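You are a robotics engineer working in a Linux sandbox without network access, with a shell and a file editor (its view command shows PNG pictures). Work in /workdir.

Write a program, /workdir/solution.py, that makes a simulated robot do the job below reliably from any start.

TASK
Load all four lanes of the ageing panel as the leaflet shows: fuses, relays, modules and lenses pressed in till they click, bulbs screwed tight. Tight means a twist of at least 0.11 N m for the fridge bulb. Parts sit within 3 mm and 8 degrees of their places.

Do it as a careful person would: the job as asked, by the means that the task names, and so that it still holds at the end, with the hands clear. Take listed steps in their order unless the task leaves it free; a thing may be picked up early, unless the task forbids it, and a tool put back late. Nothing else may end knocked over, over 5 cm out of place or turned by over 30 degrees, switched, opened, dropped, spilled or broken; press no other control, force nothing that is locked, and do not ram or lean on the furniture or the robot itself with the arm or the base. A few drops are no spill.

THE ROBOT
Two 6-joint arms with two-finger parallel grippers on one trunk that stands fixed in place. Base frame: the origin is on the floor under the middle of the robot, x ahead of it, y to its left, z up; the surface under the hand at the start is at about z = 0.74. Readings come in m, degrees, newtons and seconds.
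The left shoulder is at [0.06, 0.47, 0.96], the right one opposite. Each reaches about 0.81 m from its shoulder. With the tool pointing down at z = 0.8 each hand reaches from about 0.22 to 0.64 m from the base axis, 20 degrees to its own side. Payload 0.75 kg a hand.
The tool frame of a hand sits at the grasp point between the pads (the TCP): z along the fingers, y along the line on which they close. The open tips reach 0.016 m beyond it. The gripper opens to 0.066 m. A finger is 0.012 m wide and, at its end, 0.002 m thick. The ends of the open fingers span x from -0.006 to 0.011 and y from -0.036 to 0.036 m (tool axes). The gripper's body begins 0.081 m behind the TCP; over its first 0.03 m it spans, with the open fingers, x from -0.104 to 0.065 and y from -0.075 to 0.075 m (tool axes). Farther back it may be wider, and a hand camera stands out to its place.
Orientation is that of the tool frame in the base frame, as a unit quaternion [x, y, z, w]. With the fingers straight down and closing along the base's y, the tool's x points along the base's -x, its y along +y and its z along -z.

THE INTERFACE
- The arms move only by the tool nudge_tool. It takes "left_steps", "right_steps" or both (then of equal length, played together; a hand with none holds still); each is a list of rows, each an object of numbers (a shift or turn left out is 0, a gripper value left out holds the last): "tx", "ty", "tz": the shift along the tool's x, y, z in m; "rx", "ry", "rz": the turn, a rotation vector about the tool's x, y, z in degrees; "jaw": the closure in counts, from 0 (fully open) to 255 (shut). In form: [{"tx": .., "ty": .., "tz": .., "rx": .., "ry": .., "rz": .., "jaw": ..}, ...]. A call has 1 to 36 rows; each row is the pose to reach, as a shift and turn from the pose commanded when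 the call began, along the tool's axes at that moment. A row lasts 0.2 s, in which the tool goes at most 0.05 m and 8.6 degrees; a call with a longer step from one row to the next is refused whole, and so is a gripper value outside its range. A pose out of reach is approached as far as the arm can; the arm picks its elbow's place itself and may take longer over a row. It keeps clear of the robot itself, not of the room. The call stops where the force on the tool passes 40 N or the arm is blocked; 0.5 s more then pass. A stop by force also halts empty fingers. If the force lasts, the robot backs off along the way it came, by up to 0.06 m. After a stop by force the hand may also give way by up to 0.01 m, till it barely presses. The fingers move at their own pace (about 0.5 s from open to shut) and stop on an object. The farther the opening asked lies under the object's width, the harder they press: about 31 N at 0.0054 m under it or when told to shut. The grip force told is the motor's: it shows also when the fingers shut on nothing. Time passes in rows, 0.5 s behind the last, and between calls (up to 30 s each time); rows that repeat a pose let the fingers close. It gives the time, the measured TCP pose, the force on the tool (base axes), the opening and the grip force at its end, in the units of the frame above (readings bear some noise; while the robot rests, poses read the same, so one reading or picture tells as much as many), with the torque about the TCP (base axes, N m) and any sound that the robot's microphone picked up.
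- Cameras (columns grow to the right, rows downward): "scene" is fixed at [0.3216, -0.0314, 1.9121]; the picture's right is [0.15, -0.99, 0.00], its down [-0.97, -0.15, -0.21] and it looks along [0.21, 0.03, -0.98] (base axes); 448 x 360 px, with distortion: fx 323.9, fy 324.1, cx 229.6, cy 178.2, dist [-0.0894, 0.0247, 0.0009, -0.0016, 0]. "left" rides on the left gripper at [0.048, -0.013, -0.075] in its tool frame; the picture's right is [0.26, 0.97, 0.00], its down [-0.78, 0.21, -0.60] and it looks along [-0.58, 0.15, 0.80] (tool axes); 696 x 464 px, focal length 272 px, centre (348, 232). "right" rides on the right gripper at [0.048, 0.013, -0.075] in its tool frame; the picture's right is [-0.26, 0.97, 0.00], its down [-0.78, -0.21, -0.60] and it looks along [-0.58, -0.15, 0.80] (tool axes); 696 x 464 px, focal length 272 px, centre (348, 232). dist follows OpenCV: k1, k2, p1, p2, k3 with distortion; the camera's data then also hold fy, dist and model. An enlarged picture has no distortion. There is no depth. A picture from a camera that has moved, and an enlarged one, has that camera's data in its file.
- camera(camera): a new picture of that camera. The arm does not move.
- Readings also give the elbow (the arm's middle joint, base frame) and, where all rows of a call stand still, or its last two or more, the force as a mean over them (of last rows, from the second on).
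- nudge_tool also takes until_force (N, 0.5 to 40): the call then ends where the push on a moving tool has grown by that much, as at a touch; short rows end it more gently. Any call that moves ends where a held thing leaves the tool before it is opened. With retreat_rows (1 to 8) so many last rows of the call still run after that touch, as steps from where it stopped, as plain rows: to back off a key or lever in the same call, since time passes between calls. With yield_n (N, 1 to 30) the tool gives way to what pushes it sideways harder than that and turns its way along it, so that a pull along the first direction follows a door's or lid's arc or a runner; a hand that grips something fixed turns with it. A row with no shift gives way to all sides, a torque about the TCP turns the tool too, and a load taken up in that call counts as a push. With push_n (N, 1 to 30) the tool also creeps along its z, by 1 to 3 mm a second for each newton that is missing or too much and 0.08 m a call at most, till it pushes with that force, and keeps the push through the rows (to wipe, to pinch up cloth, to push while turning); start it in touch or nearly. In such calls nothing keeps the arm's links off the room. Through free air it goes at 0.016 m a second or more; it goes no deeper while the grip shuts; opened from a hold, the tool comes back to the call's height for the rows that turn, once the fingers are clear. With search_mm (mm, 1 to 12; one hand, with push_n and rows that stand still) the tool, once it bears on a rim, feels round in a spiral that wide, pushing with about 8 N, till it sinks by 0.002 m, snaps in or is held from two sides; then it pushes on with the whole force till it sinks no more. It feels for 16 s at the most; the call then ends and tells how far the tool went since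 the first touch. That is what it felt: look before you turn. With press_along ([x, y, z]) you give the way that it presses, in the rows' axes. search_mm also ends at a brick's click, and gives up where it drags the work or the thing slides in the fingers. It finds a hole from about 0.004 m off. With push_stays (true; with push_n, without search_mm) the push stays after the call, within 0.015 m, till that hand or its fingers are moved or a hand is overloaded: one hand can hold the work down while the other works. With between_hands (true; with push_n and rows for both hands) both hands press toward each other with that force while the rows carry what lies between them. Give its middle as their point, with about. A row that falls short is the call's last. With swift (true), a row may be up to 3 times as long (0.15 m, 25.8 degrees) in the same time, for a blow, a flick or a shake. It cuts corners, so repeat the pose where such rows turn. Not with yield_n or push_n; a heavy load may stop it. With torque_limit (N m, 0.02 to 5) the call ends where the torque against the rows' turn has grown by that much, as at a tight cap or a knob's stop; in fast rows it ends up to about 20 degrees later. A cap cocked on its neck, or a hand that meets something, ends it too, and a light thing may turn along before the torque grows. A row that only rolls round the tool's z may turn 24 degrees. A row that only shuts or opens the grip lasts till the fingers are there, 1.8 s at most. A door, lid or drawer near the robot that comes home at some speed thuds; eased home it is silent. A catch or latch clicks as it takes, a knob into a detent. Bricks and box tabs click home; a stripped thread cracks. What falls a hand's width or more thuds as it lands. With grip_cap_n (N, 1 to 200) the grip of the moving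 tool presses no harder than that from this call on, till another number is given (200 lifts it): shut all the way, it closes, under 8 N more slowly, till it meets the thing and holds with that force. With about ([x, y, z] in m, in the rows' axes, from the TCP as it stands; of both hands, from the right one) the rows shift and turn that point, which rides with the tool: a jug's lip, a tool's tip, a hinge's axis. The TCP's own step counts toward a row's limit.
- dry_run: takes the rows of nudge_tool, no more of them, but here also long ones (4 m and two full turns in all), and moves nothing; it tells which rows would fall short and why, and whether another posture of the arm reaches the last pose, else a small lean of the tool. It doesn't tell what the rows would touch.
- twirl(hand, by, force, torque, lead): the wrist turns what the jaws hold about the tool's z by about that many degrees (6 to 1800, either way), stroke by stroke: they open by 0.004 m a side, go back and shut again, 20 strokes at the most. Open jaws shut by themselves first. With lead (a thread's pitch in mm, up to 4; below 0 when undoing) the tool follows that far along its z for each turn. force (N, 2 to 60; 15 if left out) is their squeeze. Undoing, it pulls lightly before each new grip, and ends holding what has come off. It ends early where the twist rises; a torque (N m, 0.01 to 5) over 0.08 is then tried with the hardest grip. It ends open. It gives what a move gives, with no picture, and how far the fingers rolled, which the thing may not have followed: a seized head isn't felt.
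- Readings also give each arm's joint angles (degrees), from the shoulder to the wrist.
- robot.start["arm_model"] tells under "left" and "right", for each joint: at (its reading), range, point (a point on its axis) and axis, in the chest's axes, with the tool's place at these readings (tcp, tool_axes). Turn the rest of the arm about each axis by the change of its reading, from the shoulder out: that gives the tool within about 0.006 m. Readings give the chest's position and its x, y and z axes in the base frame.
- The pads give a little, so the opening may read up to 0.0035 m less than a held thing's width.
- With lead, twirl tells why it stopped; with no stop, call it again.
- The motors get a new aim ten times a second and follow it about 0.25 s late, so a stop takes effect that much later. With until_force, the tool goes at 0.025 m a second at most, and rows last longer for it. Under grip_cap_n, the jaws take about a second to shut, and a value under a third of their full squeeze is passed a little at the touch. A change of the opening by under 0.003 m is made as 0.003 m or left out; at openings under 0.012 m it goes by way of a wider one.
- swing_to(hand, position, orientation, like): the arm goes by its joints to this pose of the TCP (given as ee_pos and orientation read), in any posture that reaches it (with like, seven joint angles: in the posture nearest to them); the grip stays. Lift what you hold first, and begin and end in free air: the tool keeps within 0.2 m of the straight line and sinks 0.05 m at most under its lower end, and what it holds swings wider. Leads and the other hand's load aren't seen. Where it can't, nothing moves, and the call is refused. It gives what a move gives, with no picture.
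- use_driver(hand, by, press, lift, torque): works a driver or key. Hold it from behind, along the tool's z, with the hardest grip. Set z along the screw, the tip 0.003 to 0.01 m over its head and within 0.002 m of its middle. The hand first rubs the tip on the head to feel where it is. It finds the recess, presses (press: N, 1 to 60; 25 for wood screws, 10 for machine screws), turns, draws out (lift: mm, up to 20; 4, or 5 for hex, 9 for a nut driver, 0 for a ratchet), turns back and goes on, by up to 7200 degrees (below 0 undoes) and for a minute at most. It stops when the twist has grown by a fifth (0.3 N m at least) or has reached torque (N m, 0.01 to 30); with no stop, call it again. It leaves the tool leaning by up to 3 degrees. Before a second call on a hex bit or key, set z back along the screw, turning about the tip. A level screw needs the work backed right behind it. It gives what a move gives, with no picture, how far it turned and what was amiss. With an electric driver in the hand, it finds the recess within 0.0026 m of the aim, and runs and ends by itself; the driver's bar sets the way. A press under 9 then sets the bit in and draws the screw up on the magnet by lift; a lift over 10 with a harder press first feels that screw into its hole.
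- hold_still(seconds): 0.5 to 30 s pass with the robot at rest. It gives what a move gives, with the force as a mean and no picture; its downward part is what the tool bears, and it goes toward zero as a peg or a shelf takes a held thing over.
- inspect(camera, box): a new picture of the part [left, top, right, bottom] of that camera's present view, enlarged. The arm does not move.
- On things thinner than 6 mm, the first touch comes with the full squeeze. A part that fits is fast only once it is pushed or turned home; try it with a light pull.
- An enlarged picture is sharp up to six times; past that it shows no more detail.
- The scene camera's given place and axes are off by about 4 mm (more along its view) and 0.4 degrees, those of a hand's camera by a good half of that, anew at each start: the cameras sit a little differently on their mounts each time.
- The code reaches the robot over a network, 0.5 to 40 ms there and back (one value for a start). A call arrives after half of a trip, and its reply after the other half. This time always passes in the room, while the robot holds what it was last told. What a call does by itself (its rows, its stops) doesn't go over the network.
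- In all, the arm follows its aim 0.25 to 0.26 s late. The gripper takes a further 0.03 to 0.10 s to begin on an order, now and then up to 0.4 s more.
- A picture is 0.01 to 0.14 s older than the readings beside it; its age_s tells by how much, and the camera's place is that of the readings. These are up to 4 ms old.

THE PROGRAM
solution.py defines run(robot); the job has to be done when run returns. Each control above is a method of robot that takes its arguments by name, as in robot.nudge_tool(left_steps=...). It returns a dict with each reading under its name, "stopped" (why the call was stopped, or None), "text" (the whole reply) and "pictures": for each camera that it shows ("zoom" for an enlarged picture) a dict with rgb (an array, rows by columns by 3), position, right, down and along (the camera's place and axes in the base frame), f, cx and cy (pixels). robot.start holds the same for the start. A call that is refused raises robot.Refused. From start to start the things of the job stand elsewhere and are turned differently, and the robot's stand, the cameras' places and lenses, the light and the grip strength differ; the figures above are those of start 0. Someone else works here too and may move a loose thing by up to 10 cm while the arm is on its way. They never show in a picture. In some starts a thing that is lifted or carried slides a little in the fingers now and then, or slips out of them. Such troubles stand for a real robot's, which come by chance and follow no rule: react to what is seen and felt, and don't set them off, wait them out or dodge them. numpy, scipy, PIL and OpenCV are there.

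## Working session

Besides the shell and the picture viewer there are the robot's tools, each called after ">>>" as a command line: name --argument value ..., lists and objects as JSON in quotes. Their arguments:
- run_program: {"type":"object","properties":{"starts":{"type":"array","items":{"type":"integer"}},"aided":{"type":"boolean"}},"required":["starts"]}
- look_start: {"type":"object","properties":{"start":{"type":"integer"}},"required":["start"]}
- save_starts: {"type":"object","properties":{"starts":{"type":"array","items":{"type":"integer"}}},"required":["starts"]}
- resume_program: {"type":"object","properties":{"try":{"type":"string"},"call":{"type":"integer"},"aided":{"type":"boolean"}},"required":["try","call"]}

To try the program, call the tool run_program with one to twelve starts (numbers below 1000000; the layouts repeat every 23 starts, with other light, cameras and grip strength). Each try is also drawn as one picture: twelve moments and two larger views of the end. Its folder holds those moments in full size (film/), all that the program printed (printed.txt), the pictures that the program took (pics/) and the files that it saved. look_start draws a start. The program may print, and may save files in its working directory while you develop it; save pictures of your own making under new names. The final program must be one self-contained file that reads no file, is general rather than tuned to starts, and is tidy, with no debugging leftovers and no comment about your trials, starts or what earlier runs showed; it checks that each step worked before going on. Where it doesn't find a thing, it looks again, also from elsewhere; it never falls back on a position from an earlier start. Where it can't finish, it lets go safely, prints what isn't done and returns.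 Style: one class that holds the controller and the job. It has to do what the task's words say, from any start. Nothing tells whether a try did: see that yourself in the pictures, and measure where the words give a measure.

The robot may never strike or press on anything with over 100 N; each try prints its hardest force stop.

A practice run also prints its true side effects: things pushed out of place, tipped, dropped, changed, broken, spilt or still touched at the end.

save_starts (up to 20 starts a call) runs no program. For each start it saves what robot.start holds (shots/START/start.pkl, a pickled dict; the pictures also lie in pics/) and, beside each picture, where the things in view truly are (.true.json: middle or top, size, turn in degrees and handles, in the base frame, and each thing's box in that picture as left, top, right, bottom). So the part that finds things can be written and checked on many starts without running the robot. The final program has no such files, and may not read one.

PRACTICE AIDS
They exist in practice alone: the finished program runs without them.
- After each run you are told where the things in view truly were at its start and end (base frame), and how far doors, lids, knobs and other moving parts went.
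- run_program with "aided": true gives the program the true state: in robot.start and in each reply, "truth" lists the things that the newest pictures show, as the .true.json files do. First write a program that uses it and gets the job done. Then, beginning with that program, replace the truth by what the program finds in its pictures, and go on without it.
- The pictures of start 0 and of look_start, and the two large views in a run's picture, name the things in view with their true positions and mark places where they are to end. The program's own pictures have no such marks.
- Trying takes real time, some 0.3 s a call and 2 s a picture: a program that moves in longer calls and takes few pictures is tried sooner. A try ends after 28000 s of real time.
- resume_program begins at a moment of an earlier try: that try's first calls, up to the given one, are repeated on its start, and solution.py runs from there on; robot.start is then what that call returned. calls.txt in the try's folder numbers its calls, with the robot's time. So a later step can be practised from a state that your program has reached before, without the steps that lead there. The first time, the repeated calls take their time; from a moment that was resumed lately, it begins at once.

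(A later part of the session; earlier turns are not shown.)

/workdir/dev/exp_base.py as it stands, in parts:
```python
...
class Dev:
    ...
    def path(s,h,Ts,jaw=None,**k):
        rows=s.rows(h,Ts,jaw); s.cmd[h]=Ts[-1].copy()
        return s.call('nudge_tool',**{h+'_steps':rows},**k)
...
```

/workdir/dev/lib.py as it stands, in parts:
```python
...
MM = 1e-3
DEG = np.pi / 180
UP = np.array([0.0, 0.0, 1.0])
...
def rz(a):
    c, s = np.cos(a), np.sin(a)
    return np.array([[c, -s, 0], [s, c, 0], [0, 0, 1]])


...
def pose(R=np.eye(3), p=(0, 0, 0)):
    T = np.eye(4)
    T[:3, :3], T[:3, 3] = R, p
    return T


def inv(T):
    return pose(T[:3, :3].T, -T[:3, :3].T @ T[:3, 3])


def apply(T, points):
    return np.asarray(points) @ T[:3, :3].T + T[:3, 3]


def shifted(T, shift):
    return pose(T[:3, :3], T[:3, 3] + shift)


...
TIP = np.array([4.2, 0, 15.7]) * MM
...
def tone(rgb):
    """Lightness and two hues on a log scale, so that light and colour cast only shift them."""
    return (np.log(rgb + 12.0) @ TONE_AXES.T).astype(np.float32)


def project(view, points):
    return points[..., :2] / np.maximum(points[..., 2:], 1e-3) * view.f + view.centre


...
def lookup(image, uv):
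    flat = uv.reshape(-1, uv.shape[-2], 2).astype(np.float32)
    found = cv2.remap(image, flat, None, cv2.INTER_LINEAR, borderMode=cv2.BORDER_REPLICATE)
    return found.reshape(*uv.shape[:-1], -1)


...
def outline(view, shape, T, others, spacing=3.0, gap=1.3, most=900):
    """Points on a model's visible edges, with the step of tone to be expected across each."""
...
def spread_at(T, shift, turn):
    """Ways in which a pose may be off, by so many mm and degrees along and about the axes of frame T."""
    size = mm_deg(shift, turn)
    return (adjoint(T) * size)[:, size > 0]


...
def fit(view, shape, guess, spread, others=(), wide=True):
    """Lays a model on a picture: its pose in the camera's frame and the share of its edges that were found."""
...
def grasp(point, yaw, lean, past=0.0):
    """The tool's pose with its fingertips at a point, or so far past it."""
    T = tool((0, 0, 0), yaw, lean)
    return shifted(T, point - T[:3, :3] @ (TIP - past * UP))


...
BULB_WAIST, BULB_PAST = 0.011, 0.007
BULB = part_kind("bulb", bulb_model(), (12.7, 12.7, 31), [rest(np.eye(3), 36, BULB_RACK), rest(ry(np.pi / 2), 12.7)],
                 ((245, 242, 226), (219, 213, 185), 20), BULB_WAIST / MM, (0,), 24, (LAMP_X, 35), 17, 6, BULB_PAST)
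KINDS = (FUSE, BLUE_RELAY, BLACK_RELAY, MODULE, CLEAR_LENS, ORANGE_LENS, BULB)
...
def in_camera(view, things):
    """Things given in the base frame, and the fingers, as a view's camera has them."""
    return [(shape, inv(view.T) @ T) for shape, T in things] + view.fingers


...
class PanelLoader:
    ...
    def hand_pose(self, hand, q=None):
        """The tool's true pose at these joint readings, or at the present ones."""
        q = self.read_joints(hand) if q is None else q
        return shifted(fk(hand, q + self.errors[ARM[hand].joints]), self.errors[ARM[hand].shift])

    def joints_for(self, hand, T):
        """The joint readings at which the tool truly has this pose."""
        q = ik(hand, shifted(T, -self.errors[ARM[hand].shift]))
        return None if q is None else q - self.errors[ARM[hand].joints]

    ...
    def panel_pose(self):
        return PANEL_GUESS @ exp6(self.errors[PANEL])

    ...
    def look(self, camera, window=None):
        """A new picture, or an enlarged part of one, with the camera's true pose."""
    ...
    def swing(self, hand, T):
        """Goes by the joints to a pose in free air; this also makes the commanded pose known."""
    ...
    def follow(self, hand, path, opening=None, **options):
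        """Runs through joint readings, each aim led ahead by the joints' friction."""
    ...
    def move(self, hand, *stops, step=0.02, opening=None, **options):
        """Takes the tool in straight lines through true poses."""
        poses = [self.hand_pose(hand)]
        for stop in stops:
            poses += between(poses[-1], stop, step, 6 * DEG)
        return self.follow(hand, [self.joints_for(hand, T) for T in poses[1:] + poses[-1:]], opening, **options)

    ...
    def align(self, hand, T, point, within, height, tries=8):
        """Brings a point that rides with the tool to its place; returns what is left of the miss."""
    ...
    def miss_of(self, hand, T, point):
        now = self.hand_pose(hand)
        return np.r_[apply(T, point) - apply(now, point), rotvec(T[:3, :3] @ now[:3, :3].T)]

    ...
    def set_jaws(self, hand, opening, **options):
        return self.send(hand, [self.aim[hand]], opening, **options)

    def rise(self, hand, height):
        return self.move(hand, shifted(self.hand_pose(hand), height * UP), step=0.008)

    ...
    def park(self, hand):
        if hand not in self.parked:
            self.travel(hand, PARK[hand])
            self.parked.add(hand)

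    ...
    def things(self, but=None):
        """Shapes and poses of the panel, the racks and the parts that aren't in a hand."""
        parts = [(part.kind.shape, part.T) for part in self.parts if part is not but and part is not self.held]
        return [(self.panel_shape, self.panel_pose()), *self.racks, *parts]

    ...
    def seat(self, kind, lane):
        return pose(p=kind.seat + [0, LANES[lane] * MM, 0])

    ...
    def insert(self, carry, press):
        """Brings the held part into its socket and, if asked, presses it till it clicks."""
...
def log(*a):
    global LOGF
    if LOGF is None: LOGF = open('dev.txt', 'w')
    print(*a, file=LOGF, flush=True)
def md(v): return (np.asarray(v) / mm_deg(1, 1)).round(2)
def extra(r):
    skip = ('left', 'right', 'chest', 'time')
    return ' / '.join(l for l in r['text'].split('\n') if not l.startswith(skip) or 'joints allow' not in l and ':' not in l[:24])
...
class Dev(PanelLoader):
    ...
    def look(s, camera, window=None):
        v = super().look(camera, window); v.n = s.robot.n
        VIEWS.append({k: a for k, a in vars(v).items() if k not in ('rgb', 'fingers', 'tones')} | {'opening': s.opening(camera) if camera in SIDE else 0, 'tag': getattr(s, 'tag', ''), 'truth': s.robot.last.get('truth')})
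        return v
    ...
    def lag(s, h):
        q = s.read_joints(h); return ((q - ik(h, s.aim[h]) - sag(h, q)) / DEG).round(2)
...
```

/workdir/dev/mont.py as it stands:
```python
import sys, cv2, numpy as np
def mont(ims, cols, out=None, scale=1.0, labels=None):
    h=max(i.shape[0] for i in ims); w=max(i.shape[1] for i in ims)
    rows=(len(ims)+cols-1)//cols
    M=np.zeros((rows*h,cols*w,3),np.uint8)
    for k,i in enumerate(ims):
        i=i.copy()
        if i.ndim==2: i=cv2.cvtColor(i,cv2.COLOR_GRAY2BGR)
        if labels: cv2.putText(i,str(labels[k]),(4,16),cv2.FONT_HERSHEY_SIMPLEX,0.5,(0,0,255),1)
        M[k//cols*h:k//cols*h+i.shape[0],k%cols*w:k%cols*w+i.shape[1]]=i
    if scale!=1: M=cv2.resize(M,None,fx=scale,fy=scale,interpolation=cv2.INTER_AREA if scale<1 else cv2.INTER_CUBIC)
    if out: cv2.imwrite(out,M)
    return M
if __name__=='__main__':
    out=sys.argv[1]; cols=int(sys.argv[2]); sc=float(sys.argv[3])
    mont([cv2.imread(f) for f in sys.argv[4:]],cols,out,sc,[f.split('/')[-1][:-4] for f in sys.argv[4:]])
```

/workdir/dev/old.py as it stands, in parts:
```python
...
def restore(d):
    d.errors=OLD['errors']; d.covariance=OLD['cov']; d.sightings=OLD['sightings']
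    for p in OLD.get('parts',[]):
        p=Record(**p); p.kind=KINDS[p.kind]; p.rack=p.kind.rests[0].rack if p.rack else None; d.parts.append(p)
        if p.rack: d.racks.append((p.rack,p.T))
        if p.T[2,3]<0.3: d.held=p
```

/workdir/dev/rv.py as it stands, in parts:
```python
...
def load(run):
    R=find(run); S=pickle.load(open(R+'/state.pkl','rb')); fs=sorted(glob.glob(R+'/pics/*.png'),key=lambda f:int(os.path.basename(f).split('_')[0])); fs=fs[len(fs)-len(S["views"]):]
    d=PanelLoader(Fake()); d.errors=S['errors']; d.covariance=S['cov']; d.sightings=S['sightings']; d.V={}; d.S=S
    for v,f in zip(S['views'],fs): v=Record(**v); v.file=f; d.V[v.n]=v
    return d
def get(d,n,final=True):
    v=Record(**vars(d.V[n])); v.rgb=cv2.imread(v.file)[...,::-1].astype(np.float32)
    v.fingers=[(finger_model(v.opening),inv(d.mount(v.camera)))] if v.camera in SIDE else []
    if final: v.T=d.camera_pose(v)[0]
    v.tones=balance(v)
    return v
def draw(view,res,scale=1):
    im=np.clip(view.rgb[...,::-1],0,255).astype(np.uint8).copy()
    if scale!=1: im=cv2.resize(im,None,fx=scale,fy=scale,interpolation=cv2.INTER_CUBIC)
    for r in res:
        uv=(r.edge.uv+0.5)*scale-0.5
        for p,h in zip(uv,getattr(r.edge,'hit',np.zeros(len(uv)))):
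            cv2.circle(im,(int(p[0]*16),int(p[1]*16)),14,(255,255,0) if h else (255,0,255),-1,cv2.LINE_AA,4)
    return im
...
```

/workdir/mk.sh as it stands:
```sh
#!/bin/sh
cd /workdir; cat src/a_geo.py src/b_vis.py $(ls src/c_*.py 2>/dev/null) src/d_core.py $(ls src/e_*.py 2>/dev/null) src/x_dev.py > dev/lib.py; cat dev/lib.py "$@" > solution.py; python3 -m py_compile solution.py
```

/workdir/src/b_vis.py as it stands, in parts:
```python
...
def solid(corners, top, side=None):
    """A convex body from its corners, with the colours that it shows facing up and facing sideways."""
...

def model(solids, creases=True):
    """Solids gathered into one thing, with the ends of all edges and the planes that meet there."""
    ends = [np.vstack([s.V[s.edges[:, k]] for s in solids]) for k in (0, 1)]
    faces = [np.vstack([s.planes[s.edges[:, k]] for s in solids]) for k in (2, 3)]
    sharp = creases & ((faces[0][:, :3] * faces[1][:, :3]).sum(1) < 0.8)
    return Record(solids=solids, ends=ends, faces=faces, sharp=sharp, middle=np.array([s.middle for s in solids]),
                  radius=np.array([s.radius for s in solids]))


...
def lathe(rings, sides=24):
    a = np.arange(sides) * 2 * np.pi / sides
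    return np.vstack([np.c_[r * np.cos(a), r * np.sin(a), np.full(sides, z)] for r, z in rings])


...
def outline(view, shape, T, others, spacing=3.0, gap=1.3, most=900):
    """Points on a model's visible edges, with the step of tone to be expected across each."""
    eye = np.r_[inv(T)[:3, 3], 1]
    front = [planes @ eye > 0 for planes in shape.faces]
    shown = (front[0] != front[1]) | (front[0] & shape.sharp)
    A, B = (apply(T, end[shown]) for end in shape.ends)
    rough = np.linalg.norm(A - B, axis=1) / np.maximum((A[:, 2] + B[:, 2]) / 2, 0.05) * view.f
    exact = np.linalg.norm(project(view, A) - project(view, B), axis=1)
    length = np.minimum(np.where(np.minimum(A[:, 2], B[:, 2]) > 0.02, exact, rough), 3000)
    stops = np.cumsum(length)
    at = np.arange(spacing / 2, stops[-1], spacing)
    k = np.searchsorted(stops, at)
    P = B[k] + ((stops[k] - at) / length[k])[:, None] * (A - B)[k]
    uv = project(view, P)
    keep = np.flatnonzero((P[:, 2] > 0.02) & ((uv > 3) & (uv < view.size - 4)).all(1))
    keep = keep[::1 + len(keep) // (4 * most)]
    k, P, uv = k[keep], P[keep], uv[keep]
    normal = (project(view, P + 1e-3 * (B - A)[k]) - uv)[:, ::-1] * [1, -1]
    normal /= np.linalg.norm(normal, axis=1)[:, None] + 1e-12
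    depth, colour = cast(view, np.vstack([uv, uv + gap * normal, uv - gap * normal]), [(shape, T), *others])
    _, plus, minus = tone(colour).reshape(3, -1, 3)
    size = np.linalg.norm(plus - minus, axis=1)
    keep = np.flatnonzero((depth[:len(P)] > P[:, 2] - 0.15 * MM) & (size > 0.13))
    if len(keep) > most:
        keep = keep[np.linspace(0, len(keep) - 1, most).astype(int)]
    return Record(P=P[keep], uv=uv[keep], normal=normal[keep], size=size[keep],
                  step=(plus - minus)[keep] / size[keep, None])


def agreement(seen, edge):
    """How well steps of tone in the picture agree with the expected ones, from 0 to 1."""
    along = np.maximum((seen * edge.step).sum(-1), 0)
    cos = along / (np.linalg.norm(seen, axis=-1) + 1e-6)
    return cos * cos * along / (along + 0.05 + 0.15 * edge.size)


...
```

View /workdir/v/a.png

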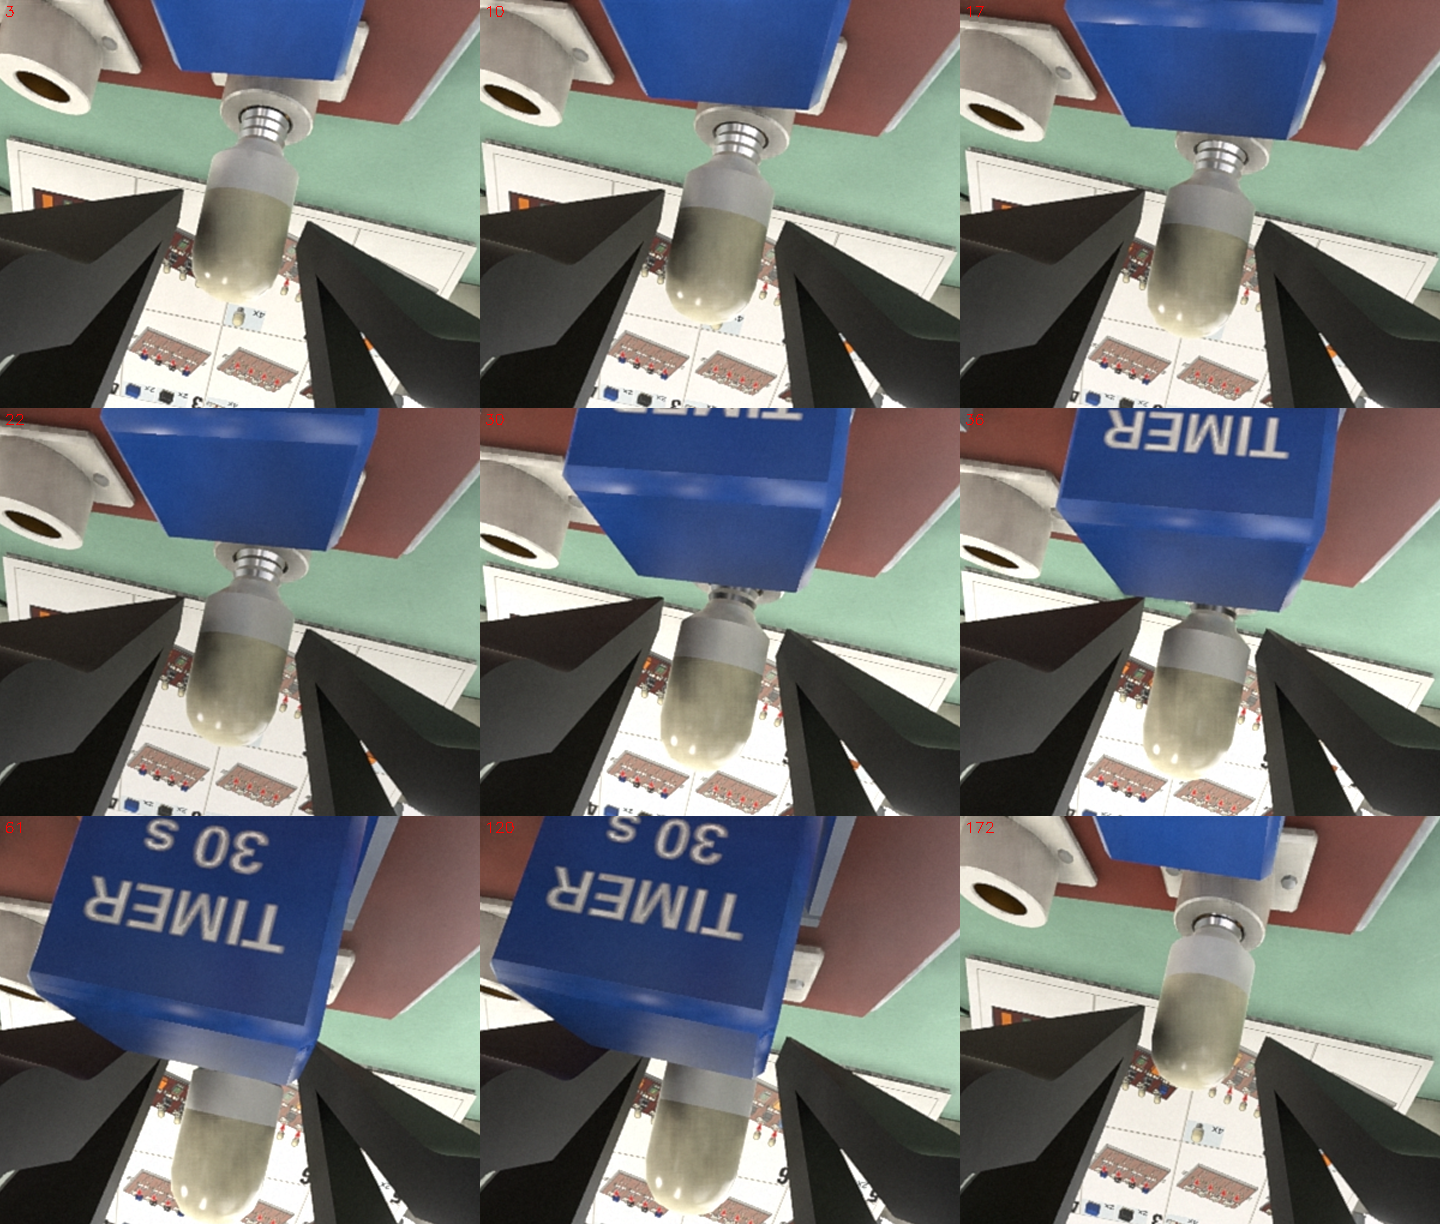

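```bash
cd /workdir && cat dev/sh1.py; cat > dev/t13.py <<'E'
import sys; sys.path.insert(0,'/workdir/dev')
from rv import *
d=load('33'); ims=[]
for n,dz in ((3,7.9),(172,1)):
    v=get(d,n); T=shifted(d.panel_pose()@d.seat(BULB,0),dz*MM*UP)
    e=outline(v,BULB.shape,inv(v.T)@T,[]); e2=outline(v,d.panel_shape,inv(v.T)@d.panel_pose(),[(BULB.shape,inv(v.T)@T)])
    im=draw(v,[Record(edge=e),Record(edge=e2)],4); ims.append(im[40*4:290*4,270*4:440*4])
mont(ims,2,'/workdir/v/a.png',1,[3,172])
E
python3 dev/t13.py
```

```text
import sys; sys.path.insert(0,'/workdir/dev')
from rv import *
def views(d,ns):
    out=[]
    for n in ns:
        v=get(d,n); P=inv(v.T)@d.panel_pose()
        f=fit(v,d.panel_shape,P,spread_at(P@pose(p=apply(inv(P),[0,0,0.1])),0.7,0.3),[(m,inv(v.T)@T) for m,T in d.oth]+v.fingers)
        v.T=d.panel_pose()@inv(f.T); out.append(v); print('panel',n,round(f.share,2),md(log6(f.T@inv(P))))
    return out
def joint(fn,p,free,vs,T,others,sp,iters=5,width=2):
    """one pose and one shape for all views"""
    for it in range(iters):
        S=fn(p); sol=[solid(*s) for s in S]; M=model(sol); D=[]
        for k in free:
            q=dict(p); q[k]+=0.01; V2=[np.array(s[0])*MM for s in fn(q)]
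            D.append([np.vstack([(v2-s.V)[s.edges[:,e]] for v2,s in zip(V2,sol)])/0.01 for e in (0,1)])
        D=np.array(D); B=spread_at(T,*sp); n=len(free)+B.shape[1]; H=np.eye(n); g=np.zeros(n); sh=[]
        for v in vs:
            G=inv(v.T)@T; o=outline(v,M,G,in_camera(v,others)); at,w=edge_marks(v,o,8)
            o.hit=(w*(np.abs(at)<1.2)).max(1)>0.25; v.r=Record(edge=o); sh.append(o.hit.mean())
            w=w*np.exp(-0.5*(at/width)**2); w/=w.sum(1,keepdims=True)+0.15; W=w.sum(1); res=(w*at).sum(1)/(W+1e-9); W=W*min(1,100/len(W))/0.13
            P=apply(inv(G),o.P); A,Bb=M.ends; e=Bb-A; t=np.clip(((P[:,None]-A)*e).sum(2)/(e*e).sum(1),0,1); k=np.linalg.norm(A+t[...,None]*e-P[:,None],axis=2).argmin(1); t=t[np.arange(len(k)),k]
            dP=D[:,0][:,k]*(1-t)[:,None]+D[:,1][:,k]*t[:,None]
            J=edge_jacobian(v,o); K=np.c_[np.einsum('kni,ni->nk',dP,J[:,:3]@G[:3,:3]),J@adjoint(inv(v.T))@B]
            H+=K.T@(K*W[:,None]); g+=K.T@(W*res)
        dp=np.linalg.solve(H,g)
        for k,dd in zip(free,dp): p[k]+=dd
        T=exp6(B@dp[len(free):])@T
    print(np.round(sh,2),{k:round(float(v),2) for k,v in p.items()}); return T
def relay(p,top=(69,70,70),side=(44,51,47)):
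    x,y,b=p['x'],p['y'],p['b']
    return [(box(p['fx'],p['fy'],(-18,p['fh'])),(215,205,185),(155,148,126)),(np.vstack([box(x,y-b,(p['fh'],p['h']-b)),box(x-b,y,(p['fh'],p['h']-b)),box(x-b,y-b,p['h'])]),top,side)]
def lens(p):
    return [(box(p['x'],p['y'],(-11.3,p['h'])),(200,203,202),(160,172,164))]
if __name__=='__main__':
    d=load(30); P=d.panel_pose(); R=P@d.seat(BLACK_RELAY,2); L=P@d.seat(CLEAR_LENS,2)
    d.oth=[(BLACK_RELAY.shape,R),(CLEAR_LENS.shape,L),(FUSE.shape,P@d.seat(FUSE,2))]; ims=[]
    vs=views(d,(4,7,10,13)); p=dict(x=11,y=14,b=1,h=18,fx=11,fy=14,fh=-13); T=R
    for w in (5,3,1.5): T=joint(relay,p,['x','y','b','h'],vs,T,[(d.panel_shape,P)],((0.5,0.5,0),(1,1,1)),width=w)
    print(md(log6(inv(R)@T))); ims+=[draw(v,[v.r],1)[50:430,150:540] for v in vs]
    vs=views(d,(16,19,22,25)); p=dict(x=26.8,y=17.9,h=11.4); T=L
    for w in (5,3,1.5): T=joint(lens,p,list(p),vs,T,[(d.panel_shape,P)],((0.5,0.5,0.3),(1,1,1)),width=w)
    print(md(log6(inv(L)@T))); ims+=[draw(v,[v.r],1)[0:380,150:540] for v in vs]
    mont(ims,4,'/workdir/v/a.png')
```

View /workdir/v/a.png

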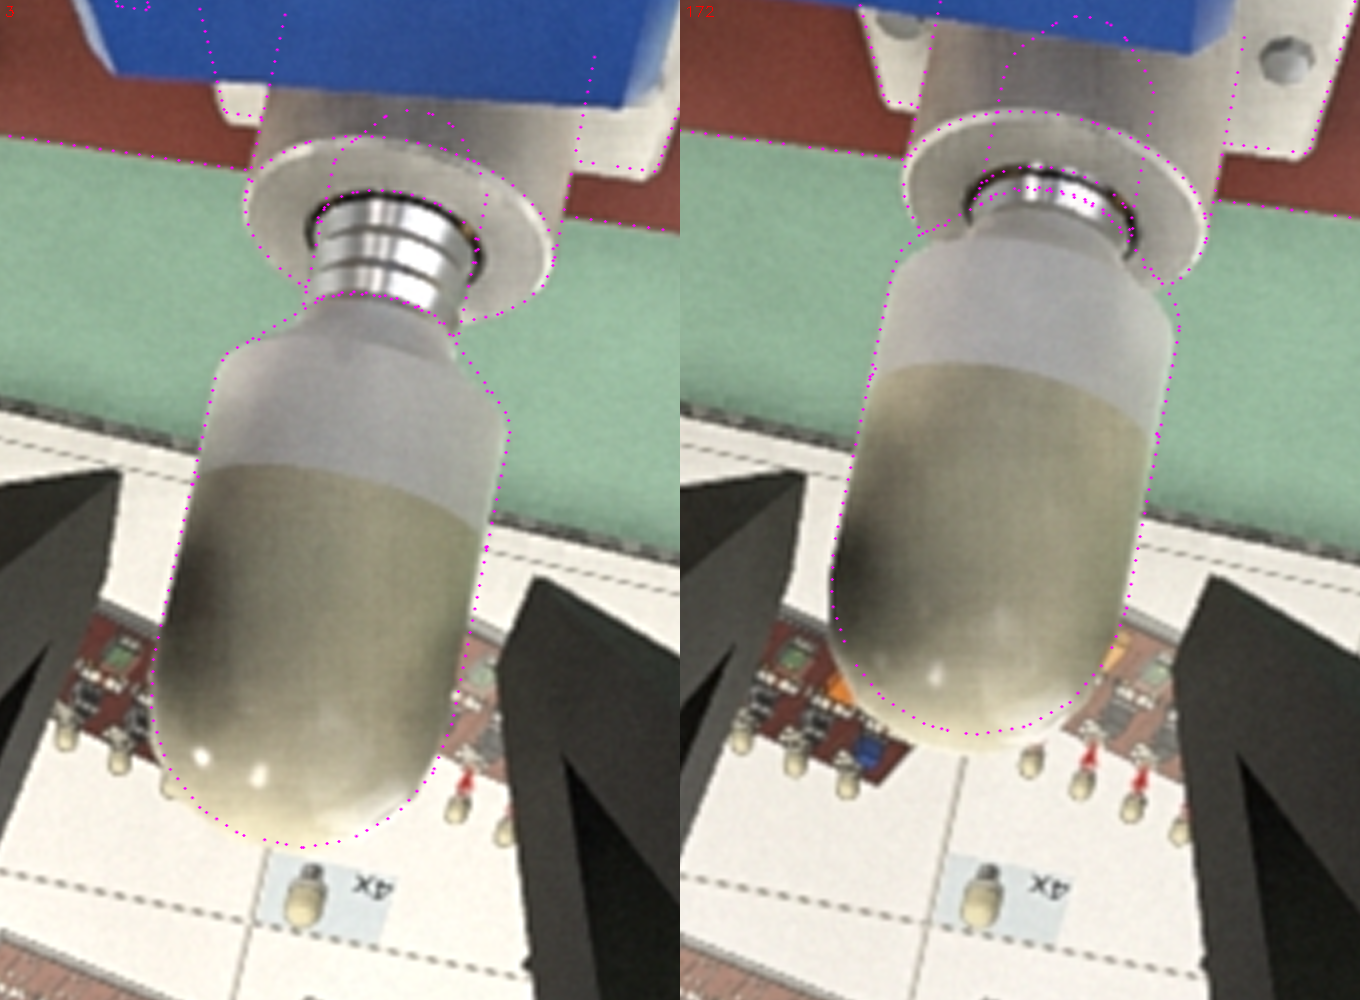

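```bash
cd /workdir && cat > dev/t13.py <<'E'
import sys; sys.path.insert(0,'/workdir/dev')
from rv import *
def collar(view,seat):
    eye=apply(inv(seat),view.T[:3,3]); a=np.arctan2(eye[1],eye[0])+np.linspace(-40,40,33)*DEG
    zs=np.arange(-5,13,0.1)*MM
    P=np.stack(np.broadcast_arrays(0.0126*np.cos(a),0.0126*np.sin(a),zs[:,None]+0.0036),-1)
    y=tone(lookup(view.rgb,project(view,apply(inv(view.T)@seat,P))))[...,2].mean(1)
    step=np.convolve(y,np.r_[np.ones(6),0,-np.ones(6)]/6,'same'); step[:7]=step[-7:]=0
    k=step.argmax(); off=0.5*(step[k-1]-step[k+1])/(step[k-1]-2*step[k]+step[k+1])
    return zs[k]+off*1e-4,step[k]
if __name__=='__main__':
  d=load('33'); parts=[(KINDS[p['kind']].shape,p['T']) for p in d.S['parts'] if p['socket'] is not None]
  for n in d.V:
    v=get(d,n); P=inv(v.T)@d.panel_pose()
    f=fit(v,d.panel_shape,P,spread_at(P@pose(p=apply(inv(P),[0,0,0.1])),0.7,0.2),in_camera(v,parts))
    z,s=collar(v,d.panel_pose()@d.seat(BULB,0)); z2,s2=collar(v,v.T@f.T@d.seat(BULB,0))
    print(n,'%.2f %.3f  %.2f  share %.2f %d'%(z*1e3,s,z2*1e3,f.share,f.count), (v.T[:3,3]*1e3).round(1))
E
python3 dev/t13.py
```

```text
3 8.05 0.069  8.12  share 0.73 550 [519.6  14.5 838.3]
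10 7.52 0.070  7.71  share 0.69 537 [521.5  14.5 831.3]
17 7.04 0.072  7.25  share 0.72 609 [520.1  14.3 827.7]
22 6.82 0.072  6.92  share 0.71 595 [520.6  13.8 826.7]
30 6.37 0.075  6.63  share 0.66 551 [520.9  14.7 820.1]
36 6.14 0.075  6.45  share 0.70 601 [519.5  12.9 818.2]
42 5.87 0.077  6.32  share 0.73 653 [520.4  14.8 811.5]
47 5.73 0.077  6.21  share 0.77 694 [520.6  13.5 810.2]
53 5.64 0.077  6.02  share 0.77 688 [520.5  14.  810.7]
61 5.31 0.076  -4.26  share 0.70 524 [522.2  14.1 807.2]
66 5.36 0.075  5.72  share 0.75 674 [521.   15.2 809.1]
72 5.10 0.077  5.52  share 0.77 691 [519.5  13.7 809.8]
79 4.93 0.076  5.35  share 0.75 679 [520.4  14.2 808.6]
84 4.98 0.075  5.24  share 0.76 682 [521.2  14.2 809.4]
90 4.65 0.076  5.05  share 0.77 691 [520.7  13.1 809.6]
97 4.29 0.076  4.94  share 0.74 670 [520.5  15.2 808.3]
102 4.20 0.078  4.76  share 0.71 566 [520.   13.7 808.5]
108 4.08 0.076  -4.26  share 0.76 682 [521.   14.  808.3]
115 3.96 0.077  -4.26  share 0.75 678 [520.9  14.4 808.2]
120 3.84 0.075  -4.26  share 0.74 659 [521.4  15.4 808.4]
127 3.51 0.077  -4.25  share 0.71 553 [520.8  13.9 808.2]
134 3.27 0.076  -4.25  share 0.74 668 [521.5  14.9 807.9]
142 -4.23 0.100  -3.97  share 0.72 552 [520.9  13.8 808.2]
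150 -4.14 0.077  3.79  share 0.72 616 [522.5  16.9 807.8]
158 -4.26 0.093  -4.18  share 0.72 565 [520.5  13.8 808.4]
166 -3.72 0.076  3.31  share 0.72 620 [523.5  16.2 807.3]
172 2.48 0.064  2.72  share 0.77 629 [518.9  16.8 842.1]
```

```bash
cd /workdir && cat > dev/e21.py <<'E'
def collar(view,seat):
    eye=apply(inv(seat),view.T[:3,3]); a=np.arctan2(eye[1],eye[0])+np.linspace(-40,40,33)*DEG
    zs=np.arange(-3,11,0.1)*MM
    P=np.stack(np.broadcast_arrays(0.0126*np.cos(a),0.0126*np.sin(a),zs[:,None]+0.0036),-1)
    y=tone(lookup(view.rgb,project(view,apply(inv(view.T)@seat,P))))[...,2].mean(1)
    step=np.convolve(y,np.r_[np.ones(6),0,-np.ones(6)]/6,'same'); step[:7]=step[-7:]=0
    k=step.argmax(); off=0.5*(step[k-1]-step[k+1])/(step[k-1]-2*step[k]+step[k+1])
    return zs[k]+off*1e-4,step[k]
def wrench(d,h,axis):
    F=np.array(d.reading[h+'_force']); M=np.array(d.reading[h+'_moment']); T=d.hand_pose(h)
    return 'Mz %.2f roll %.2f F %s'%((M+np.cross(T[:3,3]-axis,F))[2],M@T[:3,2],F.round().astype(int))
def go(d):
    restore(d); hand='left'; part=[p for p in d.parts if p.kind is BULB and p.socket==0][0]
    d.swing(hand,shifted(d.hand_pose(hand),0.008*UP)); log('=====')
    lean=50; hi,lo=-15,-63; seat=d.panel_pose()@d.seat(BULB,0); axis=seat[:3,3]; z=0.008
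    G=lambda yaw,z: grasp(axis+(z+BULB_WAIST)*UP,yaw,lean,BULB_PAST)
    d.move(hand,G(hi,z+0.03),G(hi,z),step=0.008); cap=12; still=0
    for k in range(42):
        m=d.align(hand,G(hi,z),TIP,1.5*MM,2.5*MM,tries=3)
        v=d.look(hand); P=inv(v.T)@d.panel_pose()
        f=fit(v,d.panel_shape,P,spread_at(P@pose(p=apply(inv(P),[0,0,0.1])),0.7,0.2),in_camera(v,d.things()[1:]))
        z2,s=collar(v,v.T@f.T@d.seat(BULB,0)); still=still+1 if z2>z-0.15*MM and k else 0; z=z2
        if still>=3: still=0; cap+=6
        if cap>36: break
        d.set_jaws(hand,0,grip_cap_n=cap)
        now=d.hand_pose(hand); A=pose(p=axis)
        way=[shifted(A@pose(rz(-a*DEG))@inv(A)@now,-(0.001+0.003*a/360)*UP) for a in np.linspace(0,hi-lo,10)]
        r=d.follow(hand,[d.joints_for(hand,T) for T in way+way[-1:]])
        log('S',k,'z %.2f'%(z*1e3),'cap',cap,wrench(d,hand,axis),'miss',md(d.miss_of(hand,way[-1],TIP)).round(1),d.lag(hand),d.reading['left_grip_force'],d.reading['left_grip_width'],extra(r))
        d.set_jaws(hand,0.036)
        d.move(hand,*[G(y,z) for y in np.linspace(lo,hi,5)[1:]])
    d.rise(hand,0.04); d.look(hand); d.park(hand)
E
./mk.sh dev/old.py dev/e21.py
```

```text
(no output)
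```

>>> resume_program --try "031_start0" --call 319 --aided true

```text
start 0: the program ran to its end; ended at 827 s after 224 calls; force stops 0; side effects: none; picture: runs/034_start0/film.png
truly, at the start (base frame, m): banded fuse middle [0.544, 0.303, 0.753], turned 12.0 degrees; banded fuse middle [0.556, 0.247, 0.753], turned 12.0 degrees; banded fuse middle [0.567, 0.192, 0.753], turned 12.0 degrees; banded fuse middle [0.579, 0.133, 0.753], turned 12.0 degrees; blue relay middle [0.349, 0.263, 0.758], turned -117.0 degrees; black relay middle [0.361, 0.069, 0.758], turned -86.0 degrees; black relay middle [0.352, 0.02, 0.758], turned -123.0 degrees; blue relay middle [0.471, 0.199, 0.758], turned -109.0 degrees; chip module middle [0.446, -0.334, 0.746], turned -121.0 degrees; chip module middle [0.511, -0.371, 0.746], turned -100.0 degrees; chip module middle [0.393, -0.405, 0.746], turned -88.0 degrees; chip module middle [0.421, -0.515, 0.746], turned -80.0 degrees; clear lens middle [0.584, -0.338, 0.751], turned -86.0 degrees; orange lens middle [0.683, -0.37, 0.751], turned -106.0 degrees; clear lens middle [0.587, -0.444, 0.751], turned -91.0 degrees; orange lens middle [0.662, -0.528, 0.751], turned -76.0 degrees
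truly, at the end (base frame, m): banded fuse middle [0.544, 0.304, 0.753], turned 12.0 degrees; banded fuse middle [0.556, 0.247, 0.753], turned 12.0 degrees; banded fuse middle [0.521, 0.005, 0.775], turned -90.0 degrees; banded fuse middle [0.521, -0.135, 0.775], turned -90.0 degrees; blue relay middle [0.349, 0.263, 0.758], turned -117.0 degrees; black relay middle [0.361, 0.069, 0.758], turned -86.0 degrees; black relay middle [0.562, -0.135, 0.782], turned -91.0 degrees; blue relay middle [0.562, 0.006, 0.783], turned -89.0 degrees; chip module middle [0.446, -0.334, 0.746], turned -121.0 degrees; chip module middle [0.511, -0.371, 0.746], turned -100.0 degrees; chip module middle [0.393, -0.405, 0.746], turned -88.0 degrees; chip module middle [0.421, -0.515, 0.746], turned -80.0 degrees; clear lens middle [0.469, -0.135, 0.776], turned -90.0 degrees; orange lens middle [0.683, -0.37, 0.751], turned -106.0 degrees; clear lens middle [0.469, 0.005, 0.776], turned -90.0 degrees; orange lens middle [0.662, -0.528, 0.751], turned -76.0 degrees
```

```bash
cd /workdir && grep -v '^   #' runs/034_start0/dev.txt | grep -v '^   al' | cut -c1-250
```

```text
=====
S 0 z 8.12 cap 12 Mz 0.19 roll 0.02 F [-11   6   3] miss [ 0.6 -0.3 -1.5 -0.1  0.1  0.1] [ 0.13 -1.2   0.81 -0.25 -0.25  0.1 ] 11.7 0.0238 
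S 1 z 7.81 cap 12 Mz 0.15 roll 0.10 F [-8  4  1] miss [ 0.3  0.4 -1.9 -0.   0.5  0.4] [ 0.21 -1.15  0.66 -0.16 -0.27 -0.4 ] 12.2 0.0235 
S 2 z 7.40 cap 12 Mz 0.13 roll 0.10 F [-10   6   1] miss [ 0.1  0.9 -1.  -0.3  0.5  0.3] [ 0.26 -0.97  0.34 -0.45 -0.12 -0.09] 12.3 0.0238 
S 3 z 7.01 cap 12 Mz 0.13 roll 0.07 F [-8  4  1] miss [ 0.   0.7 -1.3  0.   0.4  0.2] [ 0.19 -1.08  0.75 -0.18 -0.56 -0.12] 9.7 0.0235 
S 4 z 6.37 cap 12 Mz 0.13 roll 0.07 F [-11   7   2] miss [ 0.   0.8 -1.1 -0.1  0.2  0.3] [ 0.16 -0.88  0.18 -0.58  0.02  0.26] 10.9 0.0241 
S 5 z 6.26 cap 12 Mz -0.10 roll 0.05 F [-1  2  4] miss [-0.1  0.1 -1.  -0.   0.3  0.5] [ 0.04 -0.83  0.2  -0.04  0.12 -0.43] 12.0 0.0235 
S 6 z 5.95 cap 12 Mz 0.10 roll 0.12 F [-9  6  1] miss [ 0.2  0.8 -1.5 -0.2  0.3  0.5] [ 0.15 -0.92  0.26 -0.56 -0.07 -0.01] 10.4 0.0238 
S 7 z 5.59 cap 12 Mz 0.14 roll -0.07 F [-11   7   2] miss [ 0.2  0.7 -1.3 -0.1  0.2  0.2] [ 0.19 -0.95  0.39 -0.43 -0.23  0.2 ] 11.6 0.0238 
S 8 z 5.20 cap 12 Mz 0.15 roll 0.05 F [-9  6  2] miss [ 0.2  0.4 -1.5 -0.2  0.6  0.3] [ 0.25 -1.14  0.76 -0.23 -0.56 -0.36] 9.5 0.0235 
S 9 z 4.79 cap 12 Mz 0.13 roll 0.06 F [-8  5  2] miss [ 0.   0.4 -1.3 -0.1  0.4  0.2] [ 0.19 -1.    0.52 -0.3  -0.36 -0.17] 10.6 0.0241 
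S 10 z 4.43 cap 12 Mz 0.10 roll 0.10 F [-7  3  1] miss [ 0.2  0.6 -1.1 -0.   0.6  0.2] [ 0.23 -1.16  0.97  0.1  -0.81 -0.59] 9.5 0.0235 
S 11 z 4.09 cap 12 Mz 0.15 roll 0.03 F [-9  4  0] miss [ 0.4  0.4 -1.1  0.   0.2  0.2] [ 0.18 -1.05  0.44  0.12 -0.26 -0.37] 10.3 0.0238 
S 12 z 3.72 cap 12 Mz 0.13 roll 0.08 F [-9  4  1] miss [ 0.4  0.2 -1.4 -0.4  0.6  0.4] [ 0.18 -1.11  0.74 -0.35 -0.25 -0.34] 11.8 0.0235 
S 13 z 3.38 cap 12 Mz 0.14 roll 0.07 F [-8  4  0] miss [ 0.1  0.3 -1.4 -0.2  0.5  0.2] [ 0.25 -1.18  0.65 -0.4  -0.41 -0.1 ] 9.9 0.0238 
S 14 z 2.95 cap 12 Mz 0.14 roll -0.01 F [-9  6  1] miss [ 0.4  0.2 -1.3  0.  -0.2 -0.1] [ 0.18 -1.04  0.47 -0.27 -0.04  0.47] 12.1 0.0238 
S 15 z 2.63 cap 12 Mz 0.11 roll 0.07 F [-5  3  0] miss [ 0.1  0.7 -1.3 -0.1  0.6  0.2] [ 0.23 -1.08  0.71 -0.14 -0.58 -0.39] 9.8 0.0235 
S 16 z 2.23 cap 12 Mz 0.06 roll 0.15 F [-9  5  2] miss [ 0.2  0.6 -1.1  0.   0.6  0.8] [ 0.05 -0.95  0.56  0.37 -0.21 -1.09] 9.6 0.0238 
S 17 z 1.84 cap 12 Mz 0.13 roll 0.02 F [-8  4  0] miss [ 0.5  0.4 -1.5 -0.1  0.3  0.4] [ 0.15 -1.07  0.6  -0.18 -0.22 -0.26] 11.7 0.0235 
S 18 z 1.45 cap 12 Mz 0.07 roll 0.12 F [-7  4  1] miss [ 0.1  0.9 -1.4  0.   0.5  0.3] [ 0.22 -0.95  0.49 -0.14 -0.21 -0.29] 12.0 0.0241 
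S 19 z 1.11 cap 12 Mz 0.11 roll 0.06 F [-12   6   4] miss [ 0.5  0.4 -1.  -0.2  0.5  0.4] [ 0.21 -1.13  0.58  0.07 -0.24 -0.71] 11.9 0.0235 
S 20 z 0.77 cap 12 Mz 0.13 roll 0.07 F [-9  4  1] miss [ 0.2  0.5 -1.6 -0.3  0.6  0.2] [ 0.26 -1.11  0.54 -0.64 -0.36  0.03] 11.7 0.0238 
S 21 z 0.32 cap 12 Mz 0.12 roll 0.06 F [-8  4  1] miss [ 0.2  0.6 -1.5  0.3  0.5  0.1] [ 0.12 -1.33  1.29  0.75 -0.83 -1.02] 11.8 0.0235 
S 22 z 0.02 cap 12 Mz 0.18 roll -0.06 F [-11   7   3] miss [ 0.6  0.4 -1.8  0.1  0.   0.2] [ 0.09 -1.09  0.6   0.14 -0.05 -0.2 ] 10.1 0.0238 
S 23 z -0.26 cap 12 Mz 0.23 roll 0.01 F [-11   7   3] miss [ 0.3  0.3 -1.6 -0.  -0.1  0. ] [ 0.14 -0.99  0.35 -0.49  0.03  0.6 ] 13.4 0.0238 
S 24 z -0.37 cap 12 Mz 0.25 roll -0.03 F [-10   5   3] miss [ 0.5  0.7 -1.2  0.2  0.  -0.2] [ 0.27 -1.39  0.95  0.19 -0.75  0.05] 11.1 0.0241 
S 25 z -0.33 cap 12 Mz 0.24 roll -0.03 F [-12   6   4] miss [ 0.4  0.1 -1.3  0.2 -0.2  0.1] [ 0.07 -1.04  0.5   0.21 -0.03 -0.06] 10.6 0.0241 
S 26 z -0.32 cap 18 Mz 0.33 roll -0.14 F [-10   6   1] miss [ 0.5 -0.2 -2.4  0.2 -0.2 -0.3] [ 0.16 -1.38  1.04 -0.12 -0.46  0.5 ] 18.7 0.0235 
S 27 z -0.29 cap 18 Mz 0.33 roll -0.07 F [-8  4  2] miss [ 0.2  0.6 -2.3  0.5  0.  -0.4] [ 0.17 -1.3   1.14  0.66 -0.82 -0.22] 18.7 0.0235 
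S 28 z -0.31 cap 18 Mz 0.25 roll -0.02 F [-8  3  1] miss [ 0.3  0.6 -1.8  0.2 -0.  -0.1] [ 0.16 -1.07  0.57 -0.01 -0.26  0.25] 16.7 0.0238 
S 29 z -0.33 cap 24 Mz 0.45 roll -0.13 F [-10   5   3] miss [ 0.3  0.2 -1.4  0.6 -0.3 -0.5] [ 0.17 -1.21  0.91  0.69 -0.51  0.17] 22.1 0.0235 
S 30 z -0.29 cap 24 Mz 0.37 roll -0.07 F [-10   6   2] miss [ 0.2  0.2 -2.2  0.4 -0.3 -0.4] [ 0.15 -1.2   0.78  0.15 -0.37  0.58] 22.3 0.0235 
S 31 z -0.32 cap 24 Mz 0.41 roll -0.08 F [-11   6   2] miss [ 0.1  0.2 -2.   0.4 -0.2 -0.4] [ 0.13 -1.18  0.83  0.23 -0.47  0.33] 22.2 0.0235 
S 32 z -0.40 cap 30 Mz 0.45 roll -0.08 F [-13   8   4] miss [ 0.   1.2 -2.   0.5 -0.4 -0.2] [ 0.16 -0.94  0.34 -0.06 -0.18  0.84] 30.6 0.0235 
S 33 z -0.34 cap 30 Mz 0.47 roll -0.07 F [-9  4  1] miss [-0.   0.4 -1.9  0.5 -0.2 -0.5] [ 0.17 -1.22  0.79  0.39 -0.61  0.26] 31.2 0.0235 
S 34 z -0.33 cap 30 Mz 0.49 roll -0.13 F [-12   7   3] miss [ 0.   0.6 -2.2  0.5 -0.6 -0.4] [ 0.12 -0.94  0.22 -0.05  0.16  1.12] 31.4 0.0235 
S 35 z -0.39 cap 36 Mz 0.54 roll -0.16 F [-6  3  2] miss [ 0.4  0.3 -1.8  0.1 -0.3 -0.5] [ 0.24 -1.22  0.57 -0.29 -0.44  0.89] 30.9 0.0235 
S 36 z -0.33 cap 36 Mz 0.43 roll -0.15 F [-7  3  2] miss [-0.1  0.8 -2.1  0.6 -0.6 -0.4] [ 0.09 -0.87  0.09  0.02  0.07  1.01] 30.7 0.0235 
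S 37 z -0.33 cap 36 Mz 0.52 roll -0.16 F [-12   7   3] miss [-0.   0.3 -1.6  0.5 -0.7 -0.7] [ 0.12 -1.1   0.28  0.02 -0.24  0.99] 30.8 0.0235 
```

```bash
cd /workdir && cat dev/t12.py; python3 - <<'E'
import re
s=open('src/b_vis.py').read()
s=s.replace('''    return Record(P=P[keep], uv=uv[keep], normal=normal[keep], size=size[keep],
                  step=(plus - minus)[keep] / size[keep, None])''','''    return Record(P=P[keep], uv=uv[keep], normal=normal[keep], size=size[keep], glossy=shape.glossy,
                  step=(plus - minus)[keep] / size[keep, None])''')
s=s.replace('''    along = np.maximum((seen * edge.step).sum(-1), 0)
    cos = along / (np.linalg.norm(seen, axis=-1) + 1e-6)
''','''    size = np.linalg.norm(seen, axis=-1)
    if edge.glossy:
        return size / (size + 0.1)
    along = np.maximum((seen * edge.step).sum(-1), 0)
    cos = along / (size + 1e-6)
''')
s=s.replace('''def model(solids, creases=True):
    """Solids gathered into one thing, with the ends of all edges and the planes that meet there."""''','''def model(solids, creases=True, glossy=False):
    """Solids gathered into one thing, with the ends of all edges and the planes that meet there.
    A glossy thing mirrors what is near it, so any step of tone counts as its edge."""''')
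s=s.replace('''radius=np.array([s.radius for s in solids]))''','''radius=np.array([s.radius for s in solids]), glossy=glossy)''')
open('src/b_vis.py','w').write(s)
E
./mk.sh; cat > dev/t14.py <<'E'
import sys; sys.path.insert(0,'/workdir/dev')
from rv import *
def bulb(g,p,glossy):
    dome = [(12.6 * np.cos(a), 18.6 + 12.9 * np.sin(a)) for a in np.array([0, 20, 40, 60, 78]) * DEG]
    return model([solid(lathe([(12.6, 3.6), *dome]), (245, 242, 226), g),
                  solid(lathe([(6.5, -13.3), (12.6, -6.6), (12.6, 3.6)]), (225, 225, 218), p),
                  solid(lathe([(4, -31), (6.8, -27), (6.8, -13.3)]), (140, 140, 140), (127, 128, 131))],glossy=glossy)
ims=[]
d=load('31'); print([(n,v.camera) for n,v in d.V.items()])
for n in d.V: ims.append(cv2.imread(d.V[n].file)[:400,148:548])
mont(ims[:8],4,'/workdir/v/a.png',0.9,list(d.V))
E
python3 dev/t14.py; grep -E 'held|find|home' runs/031_start0/dev.txt | cut -c1-150
```

```text
import sys; sys.path.insert(0,'/workdir/dev')
from rv import *
d=load(29); P=d.panel_pose()
base=[(d.panel_shape,P)]+[(LEAFLET[s][l].shape,P@d.seat(LEAFLET[s][l],l)) for s in range(4) for l in range(4)]
pts=hand_points(0.024,0.036)
for lane in range(4):
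    H=relief(base+[(BULB.shape,P@d.seat(BULB,l)) for l in range(4) if l>lane])
    p=apply(P,d.seat(BULB,lane)[:3,3])+BULB_WAIST*UP
    for hand in SIDE:
        for lean in range(20,75,5):
            row=''
            for yaw in range(-130,131,5):
                T=grasp(p,yaw,lean,BULB_PAST); q=d.joints_for(hand,T); a=awkwardness(q)
                row+=' ' if a==np.inf else 'x' if clearance(H,pts,T)<0.003 else str(min(9,int(a)))
            if sum(c.isdigit() for c in row)>5: print(lane,hand[0],lean,'|'+row+'|')
[(5, 'left'), (10, 'left'), (13, 'left'), (15, 'left'), (23, 'left'), (27, 'left'), (28, 'left')]
   find bulb 0.96 0.54 [-0.35  0.86  0.99 -0.   -0.    0.  ] at [651.  153.3 777. ] 
   held bulb 0.47 0.03 [ 0.21  0.32  0.3   1.88 -0.64  0.09] at [651.3 153.5 777.3] 
   held bulb 0.40 0.09 [ 1.02 -0.52 -0.7  -1.2  -0.43  0.05] at [608.6   1.5 830.2] 
   held bulb 0.46 0.07 [ 0.14 -0.13 -0.06 -0.84 -1.64  0.16] at [610.4   3.8 821.6] 
   held bulb 0.59 0.07 [-1.66  0.93  0.53  0.14 -0.62  0.27] at [609.5   2.5 807.1] 
   home bulb 0.81 0.57 [-0.08 -0.1   7.91  0.1   0.41 -0.15] at [609.1   2.3 807.1] 
```

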